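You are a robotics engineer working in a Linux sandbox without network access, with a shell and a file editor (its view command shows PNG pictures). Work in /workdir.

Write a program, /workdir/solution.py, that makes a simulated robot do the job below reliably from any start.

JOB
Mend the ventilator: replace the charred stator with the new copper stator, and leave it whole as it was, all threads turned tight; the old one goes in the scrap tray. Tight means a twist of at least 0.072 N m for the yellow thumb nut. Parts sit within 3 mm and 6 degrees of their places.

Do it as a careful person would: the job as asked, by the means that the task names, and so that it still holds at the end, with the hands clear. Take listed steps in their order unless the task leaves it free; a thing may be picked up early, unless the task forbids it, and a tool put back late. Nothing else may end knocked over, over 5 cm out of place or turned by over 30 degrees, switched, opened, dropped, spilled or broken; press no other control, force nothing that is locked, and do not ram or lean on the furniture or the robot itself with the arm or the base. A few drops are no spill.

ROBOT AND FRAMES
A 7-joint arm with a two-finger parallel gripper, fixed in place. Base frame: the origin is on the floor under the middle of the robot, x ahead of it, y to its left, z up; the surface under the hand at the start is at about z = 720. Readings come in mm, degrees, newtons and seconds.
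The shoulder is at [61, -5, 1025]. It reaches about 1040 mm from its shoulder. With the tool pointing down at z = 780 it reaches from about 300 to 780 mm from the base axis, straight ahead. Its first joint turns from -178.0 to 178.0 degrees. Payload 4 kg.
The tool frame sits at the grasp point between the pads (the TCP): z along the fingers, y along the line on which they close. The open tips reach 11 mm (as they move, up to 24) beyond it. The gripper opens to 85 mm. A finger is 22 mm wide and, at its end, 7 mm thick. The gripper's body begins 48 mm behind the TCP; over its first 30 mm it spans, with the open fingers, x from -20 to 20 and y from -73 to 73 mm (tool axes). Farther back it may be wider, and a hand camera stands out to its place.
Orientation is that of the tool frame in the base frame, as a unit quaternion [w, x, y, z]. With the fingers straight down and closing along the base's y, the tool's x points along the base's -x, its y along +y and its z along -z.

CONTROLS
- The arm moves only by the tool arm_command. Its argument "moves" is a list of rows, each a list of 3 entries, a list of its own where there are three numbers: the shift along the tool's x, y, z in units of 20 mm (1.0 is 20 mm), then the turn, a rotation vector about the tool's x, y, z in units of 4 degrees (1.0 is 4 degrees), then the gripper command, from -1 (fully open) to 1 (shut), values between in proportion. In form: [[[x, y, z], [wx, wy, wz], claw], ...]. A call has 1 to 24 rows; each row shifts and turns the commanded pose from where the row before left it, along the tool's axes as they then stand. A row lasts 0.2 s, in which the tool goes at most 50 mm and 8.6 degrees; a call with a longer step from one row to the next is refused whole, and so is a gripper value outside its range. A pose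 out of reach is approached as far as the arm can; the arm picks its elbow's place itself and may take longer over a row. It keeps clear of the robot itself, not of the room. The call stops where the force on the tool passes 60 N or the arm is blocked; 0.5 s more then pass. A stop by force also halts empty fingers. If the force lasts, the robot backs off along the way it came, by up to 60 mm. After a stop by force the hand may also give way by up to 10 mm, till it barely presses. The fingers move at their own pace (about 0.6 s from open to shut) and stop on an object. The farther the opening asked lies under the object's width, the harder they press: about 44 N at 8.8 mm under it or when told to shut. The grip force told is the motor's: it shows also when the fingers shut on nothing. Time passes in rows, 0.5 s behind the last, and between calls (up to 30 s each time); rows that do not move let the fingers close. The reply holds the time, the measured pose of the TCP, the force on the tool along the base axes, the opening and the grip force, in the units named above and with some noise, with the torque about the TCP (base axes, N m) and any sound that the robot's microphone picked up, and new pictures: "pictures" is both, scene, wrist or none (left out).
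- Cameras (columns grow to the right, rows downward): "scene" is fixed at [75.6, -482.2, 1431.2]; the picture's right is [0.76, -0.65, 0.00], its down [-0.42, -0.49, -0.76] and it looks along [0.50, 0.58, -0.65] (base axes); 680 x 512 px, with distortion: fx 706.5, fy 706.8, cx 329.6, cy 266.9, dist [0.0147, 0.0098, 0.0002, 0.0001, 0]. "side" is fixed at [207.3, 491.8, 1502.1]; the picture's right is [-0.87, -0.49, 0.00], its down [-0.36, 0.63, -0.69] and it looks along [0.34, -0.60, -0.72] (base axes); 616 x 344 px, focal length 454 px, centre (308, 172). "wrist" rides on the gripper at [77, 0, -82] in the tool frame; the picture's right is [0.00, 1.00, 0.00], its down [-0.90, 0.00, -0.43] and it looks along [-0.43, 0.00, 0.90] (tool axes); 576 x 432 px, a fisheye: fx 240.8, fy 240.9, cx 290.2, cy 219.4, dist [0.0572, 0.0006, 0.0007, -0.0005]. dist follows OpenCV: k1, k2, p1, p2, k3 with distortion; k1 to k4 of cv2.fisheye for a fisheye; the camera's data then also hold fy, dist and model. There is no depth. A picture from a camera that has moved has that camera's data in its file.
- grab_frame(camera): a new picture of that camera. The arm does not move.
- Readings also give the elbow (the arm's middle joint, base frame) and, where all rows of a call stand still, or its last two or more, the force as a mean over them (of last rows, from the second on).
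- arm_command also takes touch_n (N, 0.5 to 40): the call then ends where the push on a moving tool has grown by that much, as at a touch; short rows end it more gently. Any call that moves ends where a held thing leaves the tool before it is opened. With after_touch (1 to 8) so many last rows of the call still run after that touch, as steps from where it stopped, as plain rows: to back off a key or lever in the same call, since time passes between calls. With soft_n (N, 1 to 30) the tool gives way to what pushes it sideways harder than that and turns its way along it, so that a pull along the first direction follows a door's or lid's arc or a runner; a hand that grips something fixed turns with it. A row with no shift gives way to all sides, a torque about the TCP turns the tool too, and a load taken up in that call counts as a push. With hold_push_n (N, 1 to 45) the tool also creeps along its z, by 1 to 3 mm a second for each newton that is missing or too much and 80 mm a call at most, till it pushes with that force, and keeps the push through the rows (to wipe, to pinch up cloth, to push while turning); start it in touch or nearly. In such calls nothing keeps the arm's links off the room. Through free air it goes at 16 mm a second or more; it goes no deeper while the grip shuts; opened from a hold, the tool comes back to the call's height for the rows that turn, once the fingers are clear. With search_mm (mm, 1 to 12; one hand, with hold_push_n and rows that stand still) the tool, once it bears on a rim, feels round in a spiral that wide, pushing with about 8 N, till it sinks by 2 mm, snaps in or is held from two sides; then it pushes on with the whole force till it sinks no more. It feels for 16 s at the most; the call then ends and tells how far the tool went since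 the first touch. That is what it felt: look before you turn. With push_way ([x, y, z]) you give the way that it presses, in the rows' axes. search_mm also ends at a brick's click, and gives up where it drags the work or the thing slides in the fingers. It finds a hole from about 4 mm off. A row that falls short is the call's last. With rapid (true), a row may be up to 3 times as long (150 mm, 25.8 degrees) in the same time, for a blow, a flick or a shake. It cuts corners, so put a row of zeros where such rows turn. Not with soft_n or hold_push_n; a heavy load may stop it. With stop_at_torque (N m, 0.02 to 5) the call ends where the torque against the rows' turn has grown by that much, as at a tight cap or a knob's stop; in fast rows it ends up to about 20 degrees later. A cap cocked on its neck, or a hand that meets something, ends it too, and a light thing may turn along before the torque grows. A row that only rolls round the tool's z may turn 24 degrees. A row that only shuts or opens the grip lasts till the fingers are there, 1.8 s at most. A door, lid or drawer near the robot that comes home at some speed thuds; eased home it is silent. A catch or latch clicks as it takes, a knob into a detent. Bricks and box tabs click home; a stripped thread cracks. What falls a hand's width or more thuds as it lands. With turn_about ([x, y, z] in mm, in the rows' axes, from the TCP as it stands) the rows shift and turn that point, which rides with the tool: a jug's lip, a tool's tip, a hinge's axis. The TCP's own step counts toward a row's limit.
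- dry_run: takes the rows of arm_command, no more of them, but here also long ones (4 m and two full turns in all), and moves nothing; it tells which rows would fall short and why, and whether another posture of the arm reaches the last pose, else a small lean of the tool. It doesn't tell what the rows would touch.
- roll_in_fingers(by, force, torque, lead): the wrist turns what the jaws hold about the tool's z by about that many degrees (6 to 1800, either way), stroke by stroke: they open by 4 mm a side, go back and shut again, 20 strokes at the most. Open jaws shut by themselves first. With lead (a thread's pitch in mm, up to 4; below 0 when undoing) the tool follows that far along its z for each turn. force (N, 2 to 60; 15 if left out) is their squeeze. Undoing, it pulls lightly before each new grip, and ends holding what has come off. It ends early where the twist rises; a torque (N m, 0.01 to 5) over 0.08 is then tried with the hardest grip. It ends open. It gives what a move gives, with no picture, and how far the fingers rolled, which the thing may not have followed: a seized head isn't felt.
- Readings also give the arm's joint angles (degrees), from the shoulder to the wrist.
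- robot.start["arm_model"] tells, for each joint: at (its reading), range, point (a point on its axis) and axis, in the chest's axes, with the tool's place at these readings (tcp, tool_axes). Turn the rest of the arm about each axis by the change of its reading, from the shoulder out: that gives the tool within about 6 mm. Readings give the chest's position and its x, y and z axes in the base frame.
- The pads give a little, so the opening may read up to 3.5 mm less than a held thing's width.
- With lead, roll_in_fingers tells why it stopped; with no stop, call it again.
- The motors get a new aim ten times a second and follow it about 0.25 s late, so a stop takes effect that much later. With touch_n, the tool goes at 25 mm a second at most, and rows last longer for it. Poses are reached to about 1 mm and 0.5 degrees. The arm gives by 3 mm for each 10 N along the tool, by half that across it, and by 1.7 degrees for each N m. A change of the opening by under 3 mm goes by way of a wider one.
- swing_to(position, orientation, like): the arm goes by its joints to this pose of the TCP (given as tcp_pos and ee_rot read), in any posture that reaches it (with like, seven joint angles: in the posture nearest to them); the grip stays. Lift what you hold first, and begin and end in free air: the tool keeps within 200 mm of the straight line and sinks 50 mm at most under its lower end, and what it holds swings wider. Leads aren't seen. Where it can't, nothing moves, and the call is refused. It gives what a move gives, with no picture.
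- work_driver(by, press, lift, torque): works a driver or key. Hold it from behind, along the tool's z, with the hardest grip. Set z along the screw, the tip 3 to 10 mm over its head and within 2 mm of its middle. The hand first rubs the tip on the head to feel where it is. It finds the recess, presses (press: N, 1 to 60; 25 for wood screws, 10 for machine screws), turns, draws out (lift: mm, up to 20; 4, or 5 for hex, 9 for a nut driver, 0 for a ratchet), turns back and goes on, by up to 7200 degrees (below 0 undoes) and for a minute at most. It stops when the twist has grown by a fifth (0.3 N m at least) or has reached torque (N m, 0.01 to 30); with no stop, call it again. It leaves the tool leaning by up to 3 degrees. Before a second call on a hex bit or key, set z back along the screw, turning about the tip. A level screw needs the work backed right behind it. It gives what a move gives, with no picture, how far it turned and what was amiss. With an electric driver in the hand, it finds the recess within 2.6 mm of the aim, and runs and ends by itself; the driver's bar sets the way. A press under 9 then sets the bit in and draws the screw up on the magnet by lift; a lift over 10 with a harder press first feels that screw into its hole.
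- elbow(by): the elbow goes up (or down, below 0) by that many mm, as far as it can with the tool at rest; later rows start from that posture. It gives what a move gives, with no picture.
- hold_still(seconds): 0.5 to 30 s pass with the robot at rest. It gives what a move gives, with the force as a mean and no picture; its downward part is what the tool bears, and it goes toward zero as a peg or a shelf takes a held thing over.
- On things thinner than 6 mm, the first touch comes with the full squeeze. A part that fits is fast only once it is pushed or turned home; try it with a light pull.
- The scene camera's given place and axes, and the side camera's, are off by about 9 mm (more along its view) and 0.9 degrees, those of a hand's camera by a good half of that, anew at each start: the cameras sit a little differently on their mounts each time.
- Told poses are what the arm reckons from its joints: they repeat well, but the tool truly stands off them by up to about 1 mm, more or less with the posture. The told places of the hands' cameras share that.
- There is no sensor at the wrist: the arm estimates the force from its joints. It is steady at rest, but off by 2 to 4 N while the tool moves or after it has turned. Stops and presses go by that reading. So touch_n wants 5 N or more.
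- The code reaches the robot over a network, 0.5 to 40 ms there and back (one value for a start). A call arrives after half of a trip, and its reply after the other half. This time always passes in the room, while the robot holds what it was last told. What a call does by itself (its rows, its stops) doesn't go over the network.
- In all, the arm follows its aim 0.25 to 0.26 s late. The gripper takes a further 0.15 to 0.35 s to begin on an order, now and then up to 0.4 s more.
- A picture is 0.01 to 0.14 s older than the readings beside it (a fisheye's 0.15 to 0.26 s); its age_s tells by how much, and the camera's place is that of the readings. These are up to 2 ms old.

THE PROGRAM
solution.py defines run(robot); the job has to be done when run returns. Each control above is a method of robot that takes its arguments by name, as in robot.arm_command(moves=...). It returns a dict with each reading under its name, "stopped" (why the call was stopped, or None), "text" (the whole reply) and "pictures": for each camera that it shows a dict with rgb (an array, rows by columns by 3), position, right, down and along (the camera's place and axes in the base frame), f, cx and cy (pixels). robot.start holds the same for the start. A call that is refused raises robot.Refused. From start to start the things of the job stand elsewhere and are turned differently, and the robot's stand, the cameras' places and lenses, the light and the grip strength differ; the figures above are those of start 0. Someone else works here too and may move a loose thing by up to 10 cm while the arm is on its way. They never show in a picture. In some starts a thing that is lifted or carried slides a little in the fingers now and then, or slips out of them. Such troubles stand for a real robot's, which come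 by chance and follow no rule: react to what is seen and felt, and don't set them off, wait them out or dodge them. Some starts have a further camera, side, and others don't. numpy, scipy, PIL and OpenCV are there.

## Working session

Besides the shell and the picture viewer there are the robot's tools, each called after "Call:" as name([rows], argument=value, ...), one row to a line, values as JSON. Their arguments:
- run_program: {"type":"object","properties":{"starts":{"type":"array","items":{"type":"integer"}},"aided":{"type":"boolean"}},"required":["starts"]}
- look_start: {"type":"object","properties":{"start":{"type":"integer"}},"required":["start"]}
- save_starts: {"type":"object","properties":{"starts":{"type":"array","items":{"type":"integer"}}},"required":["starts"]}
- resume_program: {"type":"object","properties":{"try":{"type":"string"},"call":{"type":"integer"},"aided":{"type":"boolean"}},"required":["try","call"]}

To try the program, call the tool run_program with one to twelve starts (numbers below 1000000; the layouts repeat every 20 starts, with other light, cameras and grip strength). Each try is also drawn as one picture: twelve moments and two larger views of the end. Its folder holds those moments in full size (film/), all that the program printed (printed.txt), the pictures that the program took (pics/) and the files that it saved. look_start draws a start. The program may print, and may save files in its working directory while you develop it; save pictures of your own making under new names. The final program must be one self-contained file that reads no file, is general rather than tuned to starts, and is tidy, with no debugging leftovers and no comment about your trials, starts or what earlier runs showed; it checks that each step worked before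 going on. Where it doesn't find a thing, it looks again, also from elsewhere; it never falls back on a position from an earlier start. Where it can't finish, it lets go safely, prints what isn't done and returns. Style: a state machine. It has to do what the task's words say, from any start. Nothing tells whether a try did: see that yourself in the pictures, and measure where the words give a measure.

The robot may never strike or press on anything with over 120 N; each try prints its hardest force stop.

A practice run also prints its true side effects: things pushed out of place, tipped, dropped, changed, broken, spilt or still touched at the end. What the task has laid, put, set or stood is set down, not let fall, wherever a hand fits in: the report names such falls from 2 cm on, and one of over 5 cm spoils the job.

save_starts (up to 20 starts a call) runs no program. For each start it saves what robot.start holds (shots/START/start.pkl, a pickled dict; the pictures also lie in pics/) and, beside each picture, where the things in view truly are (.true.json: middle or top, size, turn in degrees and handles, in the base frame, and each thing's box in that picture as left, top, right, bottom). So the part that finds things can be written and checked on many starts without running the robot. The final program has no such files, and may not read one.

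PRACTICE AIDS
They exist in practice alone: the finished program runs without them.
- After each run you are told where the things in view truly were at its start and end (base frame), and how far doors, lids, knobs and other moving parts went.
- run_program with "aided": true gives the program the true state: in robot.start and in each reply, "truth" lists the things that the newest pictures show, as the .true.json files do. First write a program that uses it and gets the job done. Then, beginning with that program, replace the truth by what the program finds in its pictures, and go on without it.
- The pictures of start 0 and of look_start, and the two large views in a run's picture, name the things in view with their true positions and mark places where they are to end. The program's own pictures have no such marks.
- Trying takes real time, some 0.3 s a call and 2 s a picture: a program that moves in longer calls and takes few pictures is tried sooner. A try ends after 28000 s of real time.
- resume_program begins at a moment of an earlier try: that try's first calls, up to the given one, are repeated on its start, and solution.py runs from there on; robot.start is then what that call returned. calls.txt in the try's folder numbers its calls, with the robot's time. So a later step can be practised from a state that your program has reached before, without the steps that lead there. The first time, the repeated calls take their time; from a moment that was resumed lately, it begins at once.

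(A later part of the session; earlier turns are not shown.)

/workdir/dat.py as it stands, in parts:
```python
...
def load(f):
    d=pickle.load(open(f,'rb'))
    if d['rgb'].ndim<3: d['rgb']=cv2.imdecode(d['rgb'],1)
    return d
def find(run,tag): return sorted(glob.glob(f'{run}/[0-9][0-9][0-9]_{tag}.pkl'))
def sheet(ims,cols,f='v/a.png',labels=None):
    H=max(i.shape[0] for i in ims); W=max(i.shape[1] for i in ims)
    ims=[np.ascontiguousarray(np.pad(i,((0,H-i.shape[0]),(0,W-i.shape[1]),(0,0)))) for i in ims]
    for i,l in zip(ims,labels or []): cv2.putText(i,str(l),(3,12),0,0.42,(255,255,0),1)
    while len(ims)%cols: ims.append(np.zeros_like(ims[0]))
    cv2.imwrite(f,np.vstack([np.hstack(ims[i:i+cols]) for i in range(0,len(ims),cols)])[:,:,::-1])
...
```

```bash
cd /workdir && cat src/camera.py src/shapes.py src/fit.py
```

```text
# ---------------------------------------------------------------- pictures


def sample(image, pixels):
    """Bilinear look-up at an array of (column, row) pairs; zero outside the picture."""
    flat = np.float32(pixels).reshape(-1, 2)
    padded = np.pad(flat, ((0, -len(flat) % 1000), (0, 0))).reshape(-1, 1000, 2)
    found = cv2.remap(image, padded, None, cv2.INTER_LINEAR).reshape(-1, *image.shape[2:])
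    return found[:len(flat)].reshape(pixels.shape[:-1] + image.shape[2:])


def smooth(image, sigma):
    return cv2.GaussianBlur(np.float32(image), (0, 0), sigma)


def ground_grid(centre, half, step, z):
    span = np.arange(-half, half + step / 2, step)
    x, y = np.meshgrid(centre[0] + span, centre[1] + span, indexing="ij")
    return np.stack([x, y, np.full_like(x, z)], -1)


class View:
    """One picture: its geometry, and its colours measured against those of the table."""

    def __init__(self, picture, hand=None, mount=None):
        self.hand = hand  # TCP, tool axes and opening, for the hand's camera
        self.told_pos = np.array(picture["position"], float)
        self.told_axes = Rotation.from_matrix(
            np.array([picture["right"], picture["down"], picture["along"]], float).T).as_matrix()
        self.focal = np.array([picture["f"], picture.get("fy", picture["f"])])
        self.centre = np.array([picture["cx"], picture["cy"]])
        self.lens = np.r_[np.array(picture["dist"])[::-1], 1.0]
        self.remount(np.zeros(6) if mount is None else mount)

        light = np.log(np.float32(picture["rgb"]) + 12)
        colour = np.dstack([light.mean(2), light[..., 0] - light[..., 1], light[..., 2] - light[..., 1]])
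        soft = smooth(colour, 1.5)
        teal = (soft[..., 0] > 3.9) & (soft[..., 1] < -0.08) & (soft[..., 1] > -0.7) & (np.abs(soft[..., 2]) < 0.25)
        self.colour = colour - (np.median(soft[teal], axis=0) if teal.any() else np.float32([4.9, -0.3, 0.0]))
        self.soft = smooth(self.colour, 1.0)
        self.table = (np.hypot(self.soft[..., 1], 1.4 * self.soft[..., 2]) < 0.13) & (self.soft[..., 0] > -1.0)
        levels = np.exp(self.colour @ np.float32([[1, 1, 1], [2, -1, -1], [-1, -1, 2]] / np.array([[1], [3], [3]])))
        self.contrast = np.dstack([levels.mean(2), 1.6 * (levels[..., 0] - levels[..., 1]),
                                   1.4 * (levels[..., 2] - levels[..., 1])])
        self.edge_maps = {}

    def remount(self, mount):
        """Applies the camera's shift (mm) and turn (degrees) on its mount."""
        self.pos = self.told_pos + self.told_axes @ mount[:3]
        self.axes = self.told_axes @ Rotation.from_rotvec(mount[3:], degrees=True).as_matrix()

    def pixels(self, points):
        local = (np.asarray(points, float) - self.pos) @ self.axes
        radius = np.maximum(np.hypot(local[..., 0], local[..., 1]), 1e-9)
        angle = np.arctan2(radius, local[..., 2])
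        scale = angle * np.polyval(self.lens, angle * angle) / radius
        return local[..., :2] * scale[..., None] * self.focal + self.centre

    def rays(self, pixels):
        plane = (np.asarray(pixels, float) - self.centre) / self.focal
        angle = radius = np.maximum(np.hypot(plane[..., 0], plane[..., 1]), 1e-9)
        for _ in range(6):
            angle = radius / np.polyval(self.lens, angle * angle)
        sideways = plane * (np.sin(angle) / radius)[..., None]
        return np.concatenate([sideways, np.cos(angle)[..., None]], -1) @ self.axes.T

    def on_level(self, pixels, z):
        rays = self.rays(pixels)
        return self.pos + rays * ((z - self.pos[2]) / rays[..., 2])[..., None]

    def shows(self, points):
        """True for the points that lie in the picture and are not behind the gripper."""
        pixels = self.pixels(points)
        seen = (np.linalg.norm(pixels - self.centre, axis=-1) < 265) & (pixels[..., 1] > 2) & (pixels[..., 1] < 380)
        tcp, axes, width = self.hand
        eye, tips, half = (self.pos - tcp) @ axes, tip_reach(width), width / 2
        towards = (points - self.pos) @ axes + 1e-9
        for side, (depth, inner, outer, end) in itertools.product(
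                (1, -1), ((11, 0.5, 8, tips), (13, 4, 26, tips - 8), (20, -half, 40, -30))):
            low = (np.array([-depth, side * (half + inner), -120]) - eye) / towards
            high = (np.array([depth, side * (half + outer), end]) - eye) / towards
            seen &= np.minimum(low, high).max(-1) > np.minimum(np.maximum(low, high).min(-1), 1)
        return seen

    def edges(self, sigma):
        """The colour gradients' structure tensor (xx, xy, yy) at one scale."""
        if sigma not in self.edge_maps:
            rows, columns = np.gradient(smooth(self.contrast, sigma), axis=(0, 1))
            tensor = np.dstack([(columns * columns).sum(2), (columns * rows).sum(2), (rows * rows).sum(2)])
            self.edge_maps[sigma] = np.float32(tensor * (1 + sigma * sigma))
        return self.edge_maps[sigma]


def match_speckles(first, second, grid, patch, reach):
    """Pairs of table points at which two flattened pictures show the same speckles."""
    pairs, spacing = [], grid[1, 0, 0] - grid[0, 0, 0]
    places = range(patch + reach, len(grid) - patch - reach, patch)
    for i, j in itertools.product(places, places):
        window = np.s_[i - patch:i + patch + 1, j - patch:j + patch + 1]
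        if min(first[1][window].mean(), second[1][window].mean()) < 0.8:
            continue
        around = np.s_[i - patch - reach:i + patch + reach + 1, j - patch - reach:j + patch + reach + 1]
        fit = cv2.matchTemplate(second[0][around], first[0][window], cv2.TM_CCOEFF_NORMED)
        _, best, _, (b, a) = cv2.minMaxLoc(fit)
        if best > 0.5 and 0 < a < 2 * reach and 0 < b < 2 * reach:
            before, after = fit[[a - 1, a], [b, b - 1]], fit[[a + 1, a], [b, b + 1]]
            shift = np.array([a, b]) - reach + 0.5 * (before - after) / (before + after - 2 * best - 1e-9)
            pairs.append((grid[i, j], grid[i, j] + np.r_[shift * spacing, 0]))
    return np.array(pairs)


def calibrate(views, centre, table):
    """Finds how the hand camera sits on its mount, by making all views agree on the table's speckles."""
    mount = np.zeros(6)
    for spacing, reach, patch in ((1.2, 24, 22), (0.7, 7, 26), (0.7, 4, 26)):
        grid, flat = ground_grid(centre, 260, spacing, table), []
        for view in views:
            view.remount(mount)
            pixels = view.pixels(grid)
            clean = sample(np.float32(cv2.erode(np.uint8(view.table), np.ones((5, 5)))), pixels) > 0.99
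            clean = np.float32(clean & (np.linalg.norm(pixels - view.centre, axis=-1) < 230))
            shade = sample(np.ascontiguousarray(view.colour[..., 0]), pixels)
            wide = smooth(shade * clean, 5 / spacing) / (smooth(clean, 5 / spacing) + 1e-6)
            flat.append(((smooth(shade, 1 / spacing) - wide) * clean, clean))
        links = []
        for i, j in itertools.combinations(range(len(views)), 2):
            pairs = match_speckles(flat[i], flat[j], grid, patch, reach)
            if len(pairs):
                links.append((views[i], views[i].pixels(pairs[:, 0]), views[j], views[j].pixels(pairs[:, 1])))
        if len(links) < 3:
            raise Setback("the table shows too little to calibrate the hand camera")

        def misfit(trial):
            for view in views:
                view.remount(trial)
            return np.concatenate([(one.on_level(here, table) - other.on_level(there, table))[:, :2].ravel()
                                   for one, here, other, there in links])

        mount = least_squares(misfit, mount, loss="soft_l1", f_scale=0.4).x
    errors = np.abs(misfit(mount))
    if len(errors) < 100 or np.median(errors) > 1.0:
        raise Setback("the hand camera's views do not agree")
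    return mount
# ---------------------------------------------------------------- shapes
# A shape maps points (its origin is the middle of its underside) to (signed distance, paint) pairs.

D = dict(cap_r=11.5,cap_z=15,cap_t=7,col_r=12,col_b=4.7,nut_r=7,nut_z=12,nut_t=4.5,rot_r=15,rot_0=9,rot_1=41,rot_s=77,
         br_r=11,br_b=4.3,br_br=6.5,br_0=11.3,br_a=14.3,br_w=6,br_l=24.5,br_e=8,br_h=3.2,br_t=4,br_lw=3.5,
         st_h=29,st_c=38.5,st_0=7.4,st_1=30,st_b=17,st_hole=3.2,co_0=16,co_1=24.3,co_w=10,
         im_r=15,im_b=3.3,bl_z=7,bl_k=0.2,bl_r=73,bl_w=26,bl_m=46,bl_0=9,bl_t=13,re_r=24,re_h=4.7,tr_w=60,tr_i=57,tr_h=28)


def between(value, low, high):
    return np.maximum(low - value, value - high)


def both(*distances):
    return np.maximum.reduce(distances)


def cap_shape(x, y, z):
    r = np.hypot(x, y)
    slope = (D['cap_r'] - D['cap_t']) / (21 - D['cap_z'])
    return [(both(r - D['cap_r'], between(z, 0, 21), (r - D['cap_r'] + slope * (z - D['cap_z'])) / np.hypot(1, slope),
                  np.minimum(3.2 - r, 7 - z)), "white")]


def collar_shape(x, y, z):
    return [(both(between(np.hypot(x, y), D['col_b'], D['col_r']), between(z, 0, 8)), "brown")]


def nut_shape(x, y, z):
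    r = np.hypot(x, y)
    slope = (D['nut_r'] - D['nut_t']) / (15 - D['nut_z'])
    return [(both(r - D['nut_r'], between(z, 0, 15), (r - D['nut_r'] + slope * (z - D['nut_z'])) / np.hypot(1, slope),
                  np.minimum(2.8 - r, 9 - z)), "yellow")]


def rotor_shape(x, y, z):
    r = np.hypot(x, y)
    return [(both(r - D['rot_r'], between(z, D['rot_0'], D['rot_1'])), "steel"), (both(r - 4, between(z, 0, D['rot_s'])), "steel"),
            (both(r - 3, between(z, 0, 105)), "steel")]


def bridge_shape(x, y, z):
    r, x, y = np.hypot(x, y), np.abs(x), np.abs(y)
    return [(both(between(r, D['br_br'], D['br_r']), between(z, D['br_0'], 26)), "steel"),
            (both(between(r, D['br_b'], D['br_br']), between(z, D['br_0'], 26)), "brass"),
            (both(between(x, 8, D['br_l']), y - D['br_w'], between(z, D['br_0'], D['br_a'])), "steel"),
            (both(between(x, D['br_l'] - 3, D['br_l']), y - D['br_w'], between(z, 0, D['br_a'])), "steel"),
            (both(between(x, D['br_l'] - 1, 27), y - D['br_lw'], between(z, 0, D['br_t'])), "steel"),
            (both(between(np.hypot(x - 32.5, y), D['br_h'], D['br_e']), between(z, 0, D['br_t'])), "steel")]


def stator_shape(x, y, z, core="steel", coil="copper"):
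    """The stud holes lie on the shape's x axis, which is a diagonal of the square."""
    u, v = np.abs(x + y) * 0.7071, np.abs(x - y) * 0.7071
    far, near = np.maximum(u, v), np.minimum(u, v)
    return [(both(far - D['st_h'], (u + v) * 0.7071 - D['st_c'], D['st_b'] - np.hypot(x, y), D['st_hole'] - np.hypot(np.abs(x) - 32.5, y),
                  between(z, D['st_0'], D['st_1'])), core),
            (both(between(far, D['co_0'], D['co_1']), near - D['co_w'], between(z, 0, 38), D['st_b'] - np.hypot(x, y)), coil)]


def charred_shape(x, y, z):
    return stator_shape(x, y, z, "soot", "soot")


def impeller_shape(x, y, z):
    """One blade points along the shape's x axis."""
    r, angle = np.hypot(x, y), np.radians(wrap(np.degrees(np.arctan2(y, x)), 120))
    out, across = r * np.cos(angle), r * np.sin(angle)
    k0 = (D['bl_w'] - D['bl_0']) / (D['bl_m'] - 14); k1 = (D['bl_w'] - D['bl_t']) / (D['bl_r'] - D['bl_m'])
    blade = both(between(out, 10, D['bl_r']), (np.abs(across) - D['bl_w'] + k0 * (D['bl_m'] - out)) * 0.85,
                 (np.abs(across) - D['bl_w'] + k1 * (out - D['bl_m'])) * 0.85, (np.abs(z - D['bl_z'] - D['bl_k'] * across) - 1) * 0.9)
    return [(both(between(r, D['im_b'], D['im_r']), between(z, 0, 22)), "blue"), (blade, "blue")]


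def rest_shape(x, y, z):
    return [(both(between(np.hypot(x, y), D['re_h'], D['re_r']), between(z, 0, 22)), "wood")]


def tray_shape(x, y, z):
    far = np.maximum(np.abs(x), np.abs(y))
    return [(both(between(far, D['tr_i'], D['tr_w']), between(z, 0, D['tr_h'])), "red"), (both(far - D['tr_i'], between(z, 0, 4)), "red")]


@dataclass(frozen=True)
class Kind:
    shape: object
    radius: float
    height: float
    period: float  # the turn after which it looks the same; 0 if it is round


KINDS = {
    "cap": Kind(cap_shape, 12, 21, 0),
    "impeller": Kind(impeller_shape, 76, 22, 120),
    "collar": Kind(collar_shape, 12, 8, 0),
    "nut": Kind(nut_shape, 7, 15, 0),
    "bridge": Kind(bridge_shape, 41, 26, 180),
    "rotor": Kind(rotor_shape, 15, 105, 0),
    "old": Kind(charred_shape, 40, 38, 180),
    "new": Kind(stator_shape, 40, 38, 180),
    "rest": Kind(rest_shape, 24, 22, 0),
    "tray": Kind(tray_shape, 85, 28, 90),
}
# ---------------------------------------------------------------- fitting shapes to pictures


def distance_to(kind, points):
    return np.minimum.reduce([distance for distance, _ in kind.shape(*points.T)])


class Sketch:
    """The edges and painted faces that a shape shows to a view, kept as points on the shape."""

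    def __init__(self, view, kind, axes, origin, detail=150):
        self.view = view
        ring = np.radians(np.arange(0, 360, 30))
        hull = np.array([[1.05 * kind.radius * np.cos(a), 1.05 * kind.radius * np.sin(a), z]
                         for a in ring for z in (0, kind.height)])
        corners = view.pixels(origin + hull @ axes.T)
        low, high = np.maximum(corners.min(0) - 3, -40), np.minimum(corners.max(0) + 3, [616, 440])
        step = max(0.3, np.sqrt(np.prod(np.maximum(high - low, 1))) / detail)
        pixels = np.stack(np.meshgrid(*(np.arange(a, max(b, a + 4 * step), step) for a, b in zip(low, high))), -1)
        eye, rays = (view.pos - origin) @ axes, view.rays(pixels) @ axes
        depth, normal, paint, names = self.trace(kind, eye, rays, np.linalg.norm(hull - eye, axis=1))
        solid = paint >= 0

        layers = np.dstack([solid * 1.5, normal, np.minimum(depth, 1e3) * solid / 25] + [paint == k for k in set(paint[solid])])
        down, right = np.gradient(smooth(layers, 1.2), axis=(0, 1))
        across = 0.5 * np.arctan2(2 * (down * right).sum(2), (right * right - down * down).sum(2))
        points, angles = [], []
        for one, other in ((np.s_[1:], np.s_[:-1]), (np.s_[:, 1:], np.s_[:, :-1])):
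            gap = eye + rays[one] * depth[one][..., None] - (eye + rays[other] * depth[other][..., None])
            step_off = np.minimum(np.abs((gap * normal[one]).sum(2)), np.abs((gap * normal[other]).sum(2)))
            bend = (normal[one] * normal[other]).sum(2) < 0.6
            edge = (paint[one] != paint[other]) | (solid[one] & (bend | (step_off > 1.5)))
            points.append(eye + (rays[one] + rays[other])[edge] / 2 * np.minimum(depth[one], depth[other])[edge, None])
            angles.append(across[one][edge])
        points, angles = np.concatenate(points), np.concatenate(angles)
        keep = self.pick(view.shows(origin + points @ axes.T), 600)
        self.edge_points, self.cover = points[keep], view.shows(origin + points @ axes.T).mean() if len(points) else 0
        self.edge_turn = np.stack([np.cos(2 * angles[keep]), np.sin(2 * angles[keep])], -1)

        faces = eye + rays[solid] * depth[solid][:, None]
        self.face_up = (normal[solid] @ axes.T)[:, 2]
        keep = self.pick(view.shows(origin + faces @ axes.T), 300)
        self.face_points, self.face_up = faces[keep], self.face_up[keep]
        self.face_paint = np.array(names)[paint[solid][keep]]

    @staticmethod
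    def pick(wanted, count):
        return np.random.default_rng(0).permutation(np.flatnonzero(wanted))[:count]

    @staticmethod
    def trace(kind, eye, rays, hull_distances):
        """Marches rays to the surface; gives depth, normal and paint (-1 for a miss) for each."""
        flat = rays.reshape(-1, 3)
        depth = np.full(len(flat), max(5.0, hull_distances.min() - kind.radius - kind.height / 2))
        hit, live = np.zeros(len(flat), bool), np.arange(len(flat))
        for _ in range(70):
            gap = distance_to(kind, eye + flat[live] * depth[live, None])
            depth[live] += gap
            hit[live[gap < 0.04]] = True
            live = live[(gap >= 0.04) & (depth[live] < hull_distances.max() + 2)]
        spots = eye + flat[hit] * depth[hit, None]
        solids = kind.shape(*spots.T)
        names = sorted({name for _, name in solids})
        normal, paint = np.zeros_like(flat), np.full(len(flat), -1)
        slope = np.stack([distance_to(kind, spots + d) - distance_to(kind, spots - d) for d in 0.06 * np.eye(3)], -1)
        normal[hit] = slope / (np.linalg.norm(slope, axis=1, keepdims=True) + 1e-9)
        paint[hit] = np.array([names.index(name) for _, name in solids])[np.argmin([d for d, _ in solids], axis=0)]
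        depth[~hit] = 1e4
        return depth.reshape(rays.shape[:2]), normal.reshape(rays.shape), paint.reshape(rays.shape[:2]), names

    def edge_score(self, axes, origins, sigma, knee, count=None):
        """How well the picture's edges follow the shape's, for one origin or an array of them."""
        pixels = self.view.pixels(np.asarray(origins)[..., None, :] + self.edge_points[:count] @ axes.T)
        xx, xy, yy = np.moveaxis(sample(self.view.edges(sigma), pixels), -1, 0)
        cos, sin = self.edge_turn[:count].T
        aligned, strength = (xx - yy) * cos + 2 * xy * sin, np.sqrt(xx + yy + 1e-8)
        return (aligned / (strength * (strength + knee))).sum(-1) / max(len(cos), 1)
```

```bash
cd /workdir && cat src/collect.py; cat dat.py
```

```text
import pickle, json
np.set_printoptions(suppress=True, precision=1)
T0=720.
NAMES=dict(cap='white nose cap',impeller='blue impeller',collar='brown oil collar',nut='yellow thumb nut',bridge='bearing bridge',rotor='small rotor',old='charred stator',new='copper stator',rest='rotor rest',tray='scrap tray',leaflet='ventilator leaflet')
#        h, r, seat, grip, width, entry
PARTS=dict(cap=(21,12,126,27,23,132),impeller=(22,72,104,38,30,132),collar=(8,12,94,25.5,24,132),nut=(15,7,72,31,13,80),bridge=(26,40,68,40,22,121),rotor=(105,15,27,103,6,68),old=(38,40,38,32,58,73),new=(38,40,38,32,58,73))
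def hand(w):
    return np.array([(0,s*(w/2+4),11.5,-tip_reach(w)) for s in(1,-1)]+[(0,s*(w/2+14),14,10) for s in(1,-1)]+[(0,s*53,21,35) for s in(1,-1)]+[(0,s*25,21,48) for s in(1,-1)]+[(0,0,46,78),(77,0,30,55),(55,0,48,130)])
class Job:
    def __init__(s,robot):
        s.r=robot; s.a=Arm(robot); s.f=open('detail.txt','w'); s.n=0; s.known={}; s.where={}; s.out=[]
        s.upd(robot.start['truth']); s.C=np.array(s.known['cap'][0]['centre'][:2]+[0]); s.gf=40
        orig=s.a.send
        def send(rows,**o):
            try: return orig(rows,**o)
            finally:
                r=s.a.reply; h=[l for l in r['text'].split('\n') if 'heard' in l or 'went since' in l]
                print(f"   t={r['time_s']:.0f} n={len(rows)} p={s.a.pos} err={s.a.pos-s.a.aim} yaw={s.a.yaw:.0f} F={r['force']} w={r['grip_width']} gf={r['grasp_force']} j={r['joint angles']}",list(o),(r['stopped'] or '')[:60],h,file=s.f,flush=True)
        s.a.send=send
    def say(s,*x,loud=False):
        print(*x,file=s.f,flush=True)
        if loud: print(f"t={s.a.reply['time_s']:.0f}",*x)
    def upd(s,tr):
        for k,n in NAMES.items():
            l=[t for t in tr if t['name']==n]
            if l: s.known[k]=l
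    def pic(s,tag,cam='wrist'):
        r=s.r.grab_frame(camera=cam); a=s.a
        d=dict(r['pictures'][cam]); d.update(tcp=a.reply['tcp_pos'],q=a.reply['ee_rot'],truth=r.get('truth'),w=a.width)
        d['rgb']=cv2.imencode('.png',d['rgb'])[1]
        pickle.dump(d,open(f'{s.n:03d}_{tag}.pkl','wb')); s.n+=1; s.upd(r['truth']); s.say('PIC',s.n-1,tag)
    def origin(s,k,near=None):
        l=s.known[k]; t=min(l,key=lambda t:np.linalg.norm(np.array(t['centre'][:2])-near[:2])) if near is not None else l[0]
        p=np.array(t['centre'],float); p[2]=t['foot_top_z'][0]
        if t['tilt']>10: p[2]=t['centre'][2]
        if k=='impeller': p+=spin(t['yaw']+90)@[0,10.7,0]
        return p,t['yaw'],t['tilt']
    def discs(s,skip=None,blades=False):
        C=s.C; D=[(C[0],C[1],75,T0+28),(C[0],C[1],45,T0+100),(C[0],C[1],12,T0+147)]
        if blades: D.append((C[0],C[1],72,T0+126))
        for k,r,h in (('rest',24,120),('tray',80,45),('new',41,38)):
            if k!=skip and k in s.known: D.append((*s.known[k][0]['centre'][:2],r,T0+h))
        for k,p in s.where.items():
            if k!=skip: D.append((p[0],p[1],PARTS[k.rstrip('01')][1],T0+PARTS[k.rstrip('01')][0]))
        L=s.known['leaflet'][0]
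        for u in np.arange(-90,91,15):
            for v in np.arange(-202,203,15): D.append((*(np.array(L['centre'])+spin(L['yaw']+90)@[u,v,0])[:2],10,T0+min(265,2.75*(105-abs(u)))))
        return np.array(D)
    def clear(s,p,yaw,w,D):
        H=hand(w); xy=p[:2]+H[:,:2]@attitude(yaw)[:2,:2].T
        d=np.linalg.norm(xy[:,None]-D[None,:,:2],axis=2)-H[:,2,None]-D[None,:,2]
        return np.maximum(d,p[2]+H[:,3,None]-D[None,:,3]).min()
    def spot(s,k,yaw0):
        h,r,seat,grip,w,entry=PARTS[k]; D=s.discs(blades=k=='cap'); best=None
        N=np.array(s.known['new'][0]['centre'][:2])
        for dx in range(-150,160,10):
            for dy in range(-300,301,10):
                p=s.C+[dx,dy,T0+grip]
                if dx-r*0.7<-165 or np.hypot(*p[:2])<365 or np.linalg.norm(p[:2]-N)<r+85: continue
                c=(np.linalg.norm(D[:,:2]-p[:2],axis=1)-D[:,2]).min()-r
                if c<28: continue
                for yaw in (yaw0,yaw0-45,yaw0+45,yaw0+90,yaw0-90):
                    cost=np.hypot(dx,dy)+0.2*abs(yaw-yaw0)
                    if 40<=yaw<=330 and (best is None or cost<best[0]) and s.clear(p,yaw,w+18,D)>15: best=(cost,p,yaw)
        return best[1]-[0,0,grip],best[2]
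    def travel(s,p,yaw,low=None,**kw):
        a=s.a; z=max(p[2],low or T0+180)
        if a.aim[2]<z-0.5: a.to_height(z,step=25)
        a.move([p[0],p[1],max(z,a.aim[2]) if abs(a.aim[2]-z)<1 else z],yaw,**kw)
        if p[2]<z-0.5: a.to_height(p[2],rest=kw.get('rest',0))
    def held(s,k,tag):
        s.pic(tag); p,y,t=s.origin(k,s.a.pos); o=s.a.axes.T@(p-s.a.pos)
        if np.linalg.norm(o-s.o)>2.2: s.say('SLIDE',k,tag,o-s.o,'tilt',t,'w',s.a.width,loud=True)
        if s.a.width<2: raise Dropped('empty')
        s.o=o; return y
    def grasp(s,k,p,yaw,tag,lever=0):
        a=s.a; h,r,seat,grip,w,entry=PARTS[k]
        for _ in range(3):
            s.travel(p+[0,0,grip+45]-lever*attitude(yaw)[:,0],yaw,width=min(85,w+18),rest=2); s.pic(tag+'_see')
            q,y,t=s.origin(k,p)
            if t>10: raise Setback(f'{k} tilted {t}')
            if np.linalg.norm(q-p)<4: break
            s.say('MOVED',k,q-p,loud=True); p=q
        if np.linalg.norm(q[:2]-s.C[:2])<3: q[:2]=s.C[:2]
        a.move(q+[0,0,grip+12]-lever*attitude(yaw)[:,0]); a.touch_down(q[2]+grip,8); a.grip(0); s.gf=a.squeeze
        s.o=a.axes.T@(q-a.pos); s.pic(tag+'_grip'); return y
    def down(s,k,p,tag,entry,tol=2.0):
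        """p: origin goal. returns True if seated"""
        a=s.a
        for attempt in range(3):
            s.held(k,tag+'_held')
            goal=p-a.aim_axes@s.o
            a.move(goal+[0,0,entry-p[2]+8],step=15)
            for tries in range(4):
                a.move([goal[0],goal[1],goal[2]-3],step=3,touch_n=6)
                e=a.pos-goal; s.say('DOWN',k,tag,attempt,tries,e)
                if e[2]<tol: return True
                s.say('search',k,tag,e,loud=True); a.feel_around(4)
                if a.pos[2]-goal[2]<tol: return True
                if a.pos[2]-goal[2]>e[2]-2: break
            a.move(goal+[0,0,entry-p[2]+14],s.yaw,step=15,rest=2)
        raise Setback('no way in: '+k)
    def let_go(s,k,tag):
        a=s.a; a.grip(min(85,PARTS[k][4]+16)); a.to_height(a.aim[2]+45,step=20,rest=2); s.pic(tag+'_after')
    def carry(s,k,p,yaw,entry):
        a=s.a; s.yaw=yaw
        low=max(T0+180 if k not in('old','new') else 0,T0+{'rotor':85,'old':95,'new':95}.get(k,147)+s.o[2])
        s.travel(np.array([p[0],p[1],entry+14+s.o[2]]),yaw,low=low,rest=2)
    def guarded(s,k,f,name):
        for i in range(4):
            try: return f(i)
            except Dropped:
                a=s.a; at=a.pos; a.grip(60); a.to_height(max(a.aim[2],T0+200),rest=2); s.pic(name+'_drop'); s.pic(name+'_dropscene','scene')
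                p,y,t=s.origin(k,at); s.say('DROP',name,'tcp',at-s.C,'now',p-s.C,y,t,loud=True)
                s.last=p
        raise Setback('drops')
    def remove(s,k,yaw,name=None,start=None):
        name=name or k; a=s.a; h,r,seat,grip,w,entry=PARTS[k]; s.last=s.C+[0,0,T0+seat]
        def f(i):
            if start and i==0: start()
            elif k=='nut' and s.last[2]>T0+20: raise Setback('nut on the fan')
            else: s.grasp(k,s.last,yaw,name+'_off')
            a.to_height(max(a.aim[2]+20,T0+entry+14+s.o[2]),step=8,rest=2); s.held(k,name+'_up')
            if k=='bridge' and s.origin('rotor')[0][2]>T0+32: raise Setback('rotor came along')
            if k=='rotor': p,y,e=s.origin('rest')[0]+[0,0,13],90,T0+22
            elif k=='old': p,y,e=s.origin('tray')[0]*[1,1,0]+[0,0,T0+4],yaw,T0+28
            else: (p,y),e=s.spot(k,yaw),T0+2
            s.carry(k,p,y,e)
            if k in('rotor','old'):
                s.pic(name+'_goal'); q=s.origin({'rotor':'rest','old':'tray'}[k])[0]
                if np.linalg.norm(q[:2]-p[:2])>4: s.say('MOVED goal',k,q-p,loud=True); p[:2]=q[:2]; s.carry(k,p,y,e+20)
            s.down(k,p,name+'_park',e,tol=3); s.let_go(k,name+'_park')
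            if k not in('rotor','old'): s.where[name]=p
            s.parked[name]=(p,y)
        s.guarded(k,f,name)
    def fit(s,k,yaw,name=None,at=None,then=None,lever=0):
        name=name or k; a=s.a; h,r,seat,grip,w,entry=PARTS[k]; at=s.C if at is None else at
        s.last,y0=s.parked[name]
        def f(i):
            y1=y0; yaw1=yaw
            if k=='new':
                s.travel(s.C+[0,120,T0+230],90,rest=2); s.pic('new_find'); s.last,yt,_=s.origin('new'); D=s.discs('new')
                y1=max([y for y in (yt%90+90*j for j in range(5)) if 40<=y<=340],key=lambda y:min(25,s.clear(s.last+[0,0,32],y,76,D))-0.02*abs(y-150))
                if s.last[0]>s.C[0]+150: s.travel(np.array([s.C[0]+120,s.last[1],T0+200]),y1)
            yp=s.grasp(k,s.last,y1,name+'_on',lever)
            a.to_height(a.aim[2]+60,step=8,rest=2); s.held(k,name+'_lift')
            if k=='new':
                yaw1=(y1+(-90-yp)-45)%180+45
                if s.last[0]>s.C[0]+150: s.travel(np.array([s.C[0]+120,s.last[1],T0+140]),y1,low=T0+140)
            if k=='bridge': yaw1=(y1+(-90-yp)-45)%180+45
            if k=='impeller': yaw1=(y1+(-90-yp)-45)%120+45
            p=at*[1,1,0]+[0,0,T0+seat+(5 if k=='nut' else 6 if k=='cap' else 0)]
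            s.carry(k,p,yaw1,T0+entry); s.down(k,p-[0,0,3 if k=='cap' else 0],name+'_fit',T0+entry,tol=1.8)
            s.where.pop(name,None)
            if then: then()
            s.let_go(k,name+'_fit'); s.say('FIT',name,s.origin(k,p)[0]-s.C,s.origin(k,p)[1:])
        s.guarded(k,f,name)
    def pinch(s,F): return max(0,12.9-8.8*F/s.gmax)
    def at_nut(s,N,yaw,lever,z,**kw): s.a.move(N+[0,0,z]-lever*attitude(yaw)[:,0],yaw,**kw)
    def nut_top(s,N,y0):
        a=s.a; s.at_nut(N,y0,4,T0+122,width=0,rest=2); a.touch_down(T0+105,5); z=a.pos[2]; a.to_height(T0+122); return z
    def probe(s,lever,sign,F):
        a=s.a; a.grip(s.pinch(F)); W=[(a.width,a.squeeze,a.reply['wrist_torque'][2])]
        for _ in range(3): a.turn_about(lever,10*sign); W.append((a.width,a.squeeze,a.reply['wrist_torque'][2]))
        a.grip(20); a.turn_about(lever,-30*sign); return W
    def nutstate(s,N):
        r=s.r.grab_frame(camera='wrist'); s.upd(r['truth']); return s.origin('nut',N)
    def unscrew(s,N,y0,name):
        a=s.a; s.travel(N+[0,0,T0+150],y0,width=30,rest=2); s.pic(name+'_see')
        top=s.nut_top(N,y0); s.tops[name]=top; dz=top-(T0+87+24.2); s.say('TOP',name,top); dz=float(np.clip(dz,-2,2))
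        s.at_nut(N,y0-15,6,T0+122,width=21,rest=1); a.to_height(T0+102+dz,step=10)
        for _ in range(2): s.say('LOOSEN',name,s.probe(6,1,26),s.nutstate(N)[1])
        s.at_nut(N,y0-27,7.5,T0+102+dz); a.strokes(7.5,54,18,s.pinch(15),20)
        a.to_height(T0+108+dz); s.at_nut(N,y0-47,4,T0+108+dz); a.strokes(4,94,10,s.pinch(15),20)
        for k in range(14):
            a.grip(s.pinch(19)); a.turn_about(4,94); z0=a.pos[2]; F0=a.reply['force'][2]; a.to_height(T0+110.5+dz,rest=2)
            s.say('PULL',k,round(a.pos[2]-z0,1),round(a.reply['force'][2]-F0,1),a.width)
            if a.pos[2]-z0>1.5: break
            a.to_height(T0+108+dz); a.grip(20); a.turn_about(4,-94)
        s.say('FREE after',k); a.grip(0); s.o=np.array([4,0,31.])
    def screw(s,N,y0,name):
        a=s.a; dz=float(np.clip(s.tops[name]-(T0+87+24.2),-2,2))
        a.grip(s.pinch(22)); a.to_height(a.aim[2]-1); a.turn_about(s.o[0],-80); z0=a.pos[2]; F0=a.reply['force'][2]
        a.to_height(z0+2.5,rest=2); s.say('CAUGHT',name,round(a.pos[2]-z0,1),round(a.reply['force'][2]-F0,1)); a.to_height(z0); a.grip(20)
        s.at_nut(N,y0+47,4,T0+108+dz); a.strokes(4,-94,12,s.pinch(15),20)
        s.at_nut(N,y0+27,7.5,T0+108+dz); a.to_height(T0+102+dz); a.strokes(7.5,-54,15,s.pinch(15),20)
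        for k in range(7):
            s.at_nut(N,y0+15,6,T0+102+dz); W=s.probe(6,-1,15); s.say('RUN',name,k,W,s.nutstate(N))
            if np.ptp([w[0] for w in W])>0.45: break
            s.at_nut(N,y0+27,7.5,T0+102+dz); a.strokes(7.5,-54,3,s.pinch(15),20)
        s.at_nut(N,y0+15,6,T0+102+dz)
        for j in range(3): s.say('TIGHT',name,s.probe(6,-1,24),s.nutstate(N))
        a.to_height(T0+122); s.say('SEAT',name,k,round(s.nut_top(N,y0)-s.tops[name],1),loud=True)
    def push_cap(s):
        a=s.a
        for F in (10,18): a.move(a.aim-[0,0,8],step=1.5,touch_n=F); s.say('CAP',F,a.pos[2]+0-s.o[2],[l for l in a.reply['text'].split('\n') if 'heard' in l])
    def run(s):
        a=s.a; C=s.C; s.parked={}; s.tops={}
        a.swing(C+[0,0,990])
        for k,(dx,dy,yaw,z) in enumerate([(0,-110,90,990),(0,150,90,950),(-30,100,180,950),(-30,-100,180,950),(-20,-30,270,950)]):
            a.move(C+[dx,dy,z],yaw,rest=2); s.pic('survey')
        s.remove('cap',180); s.gmax=s.gf; s.say('gmax',s.gmax)
        s.remove('impeller',135); s.remove('collar',135)
        nuts=[('nut0',C+[-23,23,0],135),('nut1',C+[23,-23,0],315)]
        for name,N,y0 in nuts: s.remove('nut',y0,name,start=lambda:s.unscrew(N,y0,name))
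        s.remove('bridge',135); s.remove('rotor',90); s.remove('old',90)
        s.parked['new']=(s.origin('new')[0],90)
        s.fit('new',90); s.known.pop('new'); s.known['new']=[dict(centre=[0,0,0])]; s.fit('rotor',90); s.fit('bridge',135)
        for name,N,y0 in nuts: s.fit('nut',y0+40,name,at=N,then=lambda:s.screw(N,y0,name),lever=4)
        s.fit('collar',135); s.fit('impeller',135); s.fit('cap',180,then=s.push_cap)
        a.move(C+[-30,0,960],180,rest=2); s.pic('end')
def run(robot):
    j=Job(robot)
    try: j.run(); print('ALL DONE')
    except Setback as e: print('GAVE UP',e); j.pic('fail'); j.pic('failscene','scene')
import pickle,glob,cv2,numpy as np,os,re
RUNS=sorted(glob.glob('runs/02[01]_start*'),key=lambda r:int(r.split('start')[1]))
def load(f):
    d=pickle.load(open(f,'rb'))
    if d['rgb'].ndim<3: d['rgb']=cv2.imdecode(d['rgb'],1)
    return d
def find(run,tag): return sorted(glob.glob(f'{run}/[0-9][0-9][0-9]_{tag}.pkl'))
def sheet(ims,cols,f='v/a.png',labels=None):
    H=max(i.shape[0] for i in ims); W=max(i.shape[1] for i in ims)
    ims=[np.ascontiguousarray(np.pad(i,((0,H-i.shape[0]),(0,W-i.shape[1]),(0,0)))) for i in ims]
    for i,l in zip(ims,labels or []): cv2.putText(i,str(l),(3,12),0,0.42,(255,255,0),1)
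    while len(ims)%cols: ims.append(np.zeros_like(ims[0]))
    cv2.imwrite(f,np.vstack([np.hstack(ims[i:i+cols]) for i in range(0,len(ims),cols)])[:,:,::-1])
def lib(*names):
    g={}; exec(compile(''.join(open(f'src/{n}.py').read()+'\n' for n in ('head','arm','camera')+names),'lib','exec'),g); return g
def tr(d,name): return [t for t in d['truth'] if t['name']==name]
def centre(run): return np.array(tr(load(find(run,'survey')[2]),'white nose cap')[0]['centre'][:2]+[0.])
NAMES=dict(cap='white nose cap',impeller='blue impeller',collar='brown oil collar',nut='yellow thumb nut',bridge='bearing bridge',rotor='small rotor',old='charred stator',new='copper stator',rest='rotor rest',tray='scrap tray',leaflet='ventilator leaflet')
from scipy.spatial.transform import Rotation as Rot
def hand(d): return (np.array(d['tcp'],float),Rot.from_quat(np.roll(d['q'],-1)).as_matrix(),d['w'])
def Rz(a): return Rot.from_euler('z',a,degrees=True).as_matrix()
HT=dict(cap=21,impeller=22,collar=8,nut=15,bridge=26,rotor=105,old=38,new=38,rest=22,tray=28)
YOFF=dict(impeller=0,bridge=45,old=45,new=45)
def true_pose(d,k,near=None):
    l=tr(d,NAMES[k])
    if not l: return None
    near=np.array(d['tcp']) if near is None else near
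    t=min(l,key=lambda t:np.linalg.norm(np.array(t['centre'][:2])-near[:2]))
    p=np.array(t['centre'],float); p[2]=np.mean(t['foot_top_z'])-HT[k]/2
    if k=='impeller': p+=Rz(t['yaw']+90)@[0,10.7,0]
    return t['yaw']+YOFF.get(k,0),p,t['tilt']
def overlay(d,v,pts,centre=None,half=60,size=330):
    u=v.pixels(pts); c=np.round((u.min(0)+u.max(0))/2 if centre is None else centre).astype(int)
    half=int(max(half,np.ptp(u,axis=0).max()*0.6)); x0,y0=c-half; sc=size/(2*half)
    im=np.pad(d['rgb'],((400,400),(400,400),(0,0)))[y0+400:y0+400+2*half,x0+400:x0+400+2*half]
    im=cv2.resize((255*(im/255.)**0.75).astype(np.uint8),(size,size),interpolation=cv2.INTER_CUBIC)
    for p in (u-[x0,y0]+0.5)*sc-0.5: cv2.circle(im,tuple(np.round(p*16).astype(int)),7,(255,0,60),-1,cv2.LINE_AA,4)
    return im
```

```bash
cd /workdir && cat t_ov.py; ls runs/021_start9 | head -100; python -c "
from dat import *
r='runs/021_start9'
ims=[load(f)['rgb'] for f in find(r,'survey')]+[load(find(r,'cap_off_see')[0])['rgb']]
sheet(ims,3)
"
```

```text
from dat import *; import time
globals().update(lib('shapes','fit')); M=pickle.load(open('mounts.pkl','rb')); np.set_printoptions(suppress=True,precision=2)
r='runs/021_start9'; m=M[r][1]; ims=[]
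for tag,k in [('cap_on_see','cap'),('cap_fit_held','cap'),('collar_on_see','collar'),('nut0_on_see','nut'),('nut0_fit_held','nut'),('rotor_on_see','rotor'),('bridge_on_see','bridge'),('bridge_park_held','bridge'),('new_on_see','new'),('impeller_on_see','impeller'),('nut0_see','rest'),('old_goal','tray')]:
    d=load(find(r,tag)[0]); v=View(d,hand(d),m); y,p,_=true_pose(d,k); t=time.time()
    s=Sketch(v,KINDS[k],spin(y),p); t=time.time()-t
    o=minimize(lambda q:-s.edge_score(spin(y+q[2]*(KINDS[k].period>0)),p+[q[0],q[1],0],0.8,0.15),[0,0,0],method='Nelder-Mead',options=dict(initial_simplex=np.r_[np.zeros((1,3)),np.eye(3)],xatol=0.03,fatol=1e-4)); q=o.x
    print(tag,q,round(-o.fun,2),round(t,2),len(s.edge_points))
    ims.append(overlay(d,v,(p+[q[0],q[1],0]+s.edge_points@spin(y+q[2]*(KINDS[k].period>0)).T)[:260],half=25))
sheet(ims,4)
000_survey.pkl
001_survey.pkl
002_survey.pkl
003_survey.pkl
004_survey.pkl
005_cap_off_see.pkl
006_cap_off_grip.pkl
007_cap_up.pkl
008_cap_park_held.pkl
009_cap_park_after.pkl
010_impeller_off_see.pkl
011_impeller_off_grip.pkl
012_impeller_up.pkl
013_impeller_park_held.pkl
014_impeller_park_after.pkl
015_collar_off_see.pkl
016_collar_off_grip.pkl
017_collar_up.pkl
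018_collar_park_held.pkl
019_collar_park_after.pkl
020_nut0_see.pkl
021_nut0_up.pkl
022_nut0_park_held.pkl
023_nut0_park_after.pkl
024_nut1_see.pkl
025_nut1_up.pkl
026_nut1_park_held.pkl
027_nut1_park_after.pkl
028_bridge_off_see.pkl
029_bridge_off_grip.pkl
030_bridge_up.pkl
031_bridge_park_held.pkl
032_bridge_park_after.pkl
033_rotor_off_see.pkl
034_rotor_off_grip.pkl
035_rotor_up.pkl
036_rotor_goal.pkl
037_rotor_park_held.pkl
038_rotor_park_after.pkl
039_old_off_see.pkl
040_old_off_grip.pkl
041_old_up.pkl
042_old_goal.pkl
043_old_park_held.pkl
044_old_park_after.pkl
045_new_find.pkl
046_new_on_see.pkl
047_new_on_grip.pkl
048_new_lift.pkl
049_new_fit_held.pkl
050_new_fit_after.pkl
051_rotor_on_see.pkl
052_rotor_on_grip.pkl
053_rotor_lift.pkl
054_rotor_fit_held.pkl
055_rotor_fit_after.pkl
056_bridge_on_see.pkl
057_bridge_on_grip.pkl
058_bridge_lift.pkl
059_bridge_fit_held.pkl
060_bridge_fit_after.pkl
061_nut0_on_see.pkl
062_nut0_on_grip.pkl
063_nut0_lift.pkl
064_nut0_fit_held.pkl
065_nut0_fit_after.pkl
066_nut1_on_see.pkl
067_nut1_on_grip.pkl
068_nut1_lift.pkl
069_nut1_fit_held.pkl
070_nut1_fit_after.pkl
071_collar_on_see.pkl
072_collar_on_grip.pkl
073_collar_lift.pkl
074_collar_fit_held.pkl
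075_collar_fit_after.pkl
076_impeller_on_see.pkl
077_impeller_on_grip.pkl
078_impeller_lift.pkl
079_impeller_fit_held.pkl
080_impeller_fit_after.pkl
081_cap_on_see.pkl
082_cap_on_grip.pkl
083_cap_lift.pkl
084_cap_fit_held.pkl
085_cap_fit_after.pkl
086_end.pkl
calls.txt
detail.txt
film
film.png
pics
printed.txt
solution.py
```

View /workdir/v/a.png

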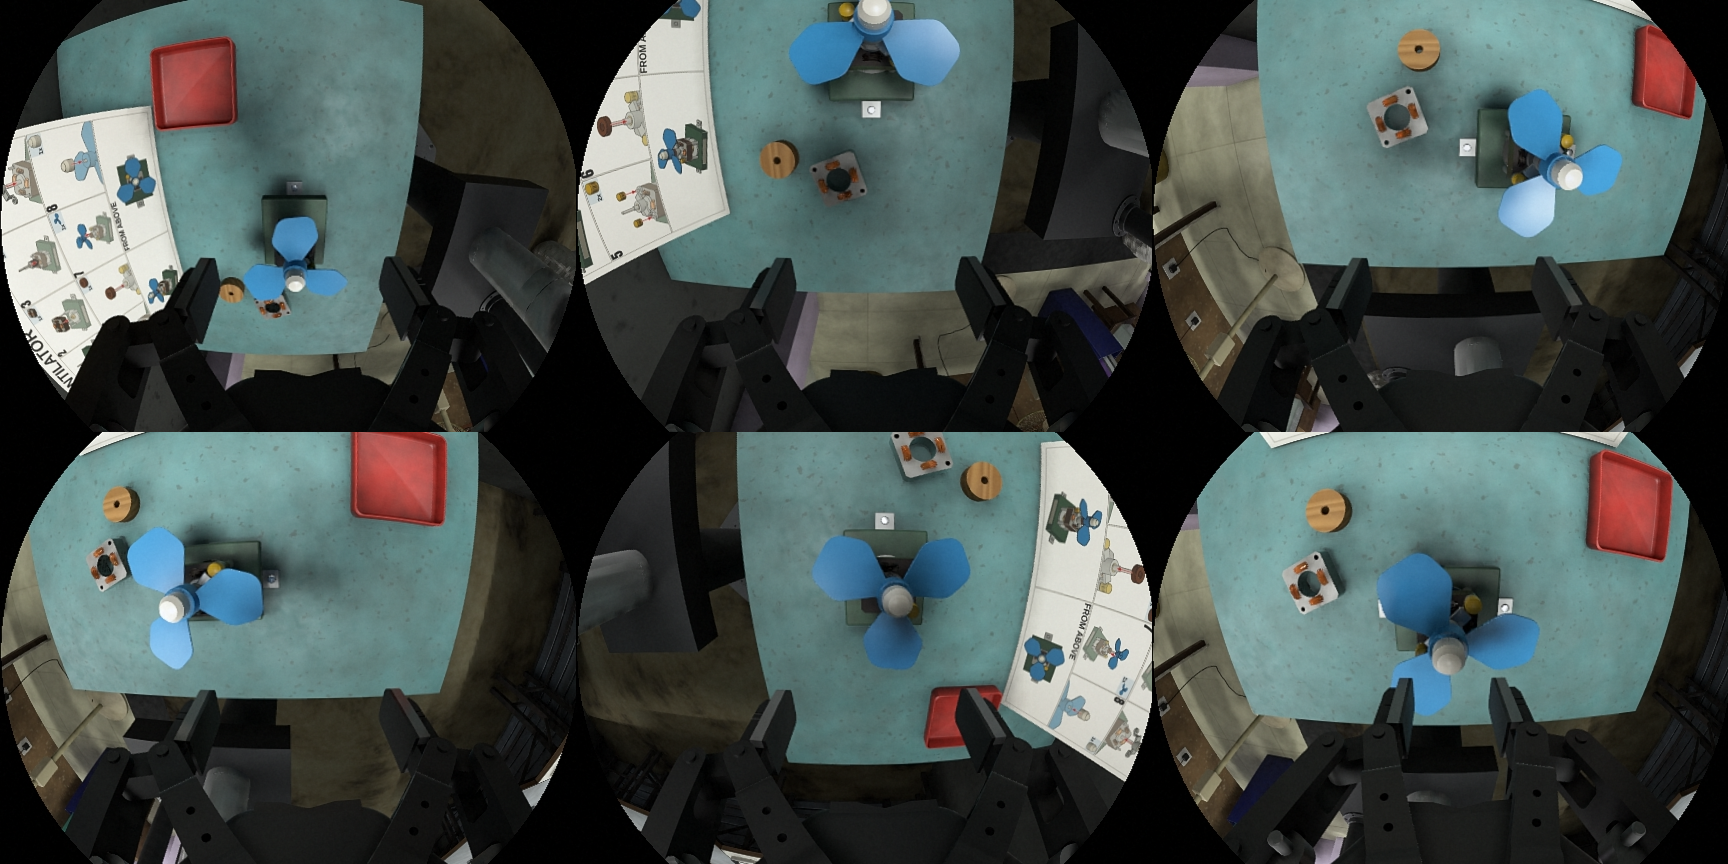

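```bash
cd /workdir && python -c "
from dat import *
r='runs/021_start9'
tags=['cap_on_see','cap_on_grip','cap_lift','cap_fit_held','collar_off_see','collar_on_see','collar_lift','collar_fit_held','nut0_see','nut0_on_see','nut0_lift','nut0_fit_held','bridge_off_see','bridge_on_see','bridge_lift','bridge_fit_held','rotor_off_see','rotor_on_see','rotor_lift','rotor_fit_held','old_off_see','new_on_see','new_lift','new_fit_held']
ims=[load(find(r,t)[0])['rgb'][70:400,110:470] for t in tags]
ims=[(255*(i/255.)**0.75).astype(np.uint8) for i in ims]
sheet(ims[:12],4,'v/a.png',tags[:12]);sheet(ims[12:],4,'v/b.png',tags[12:])
"
```

```text
(no output)
```

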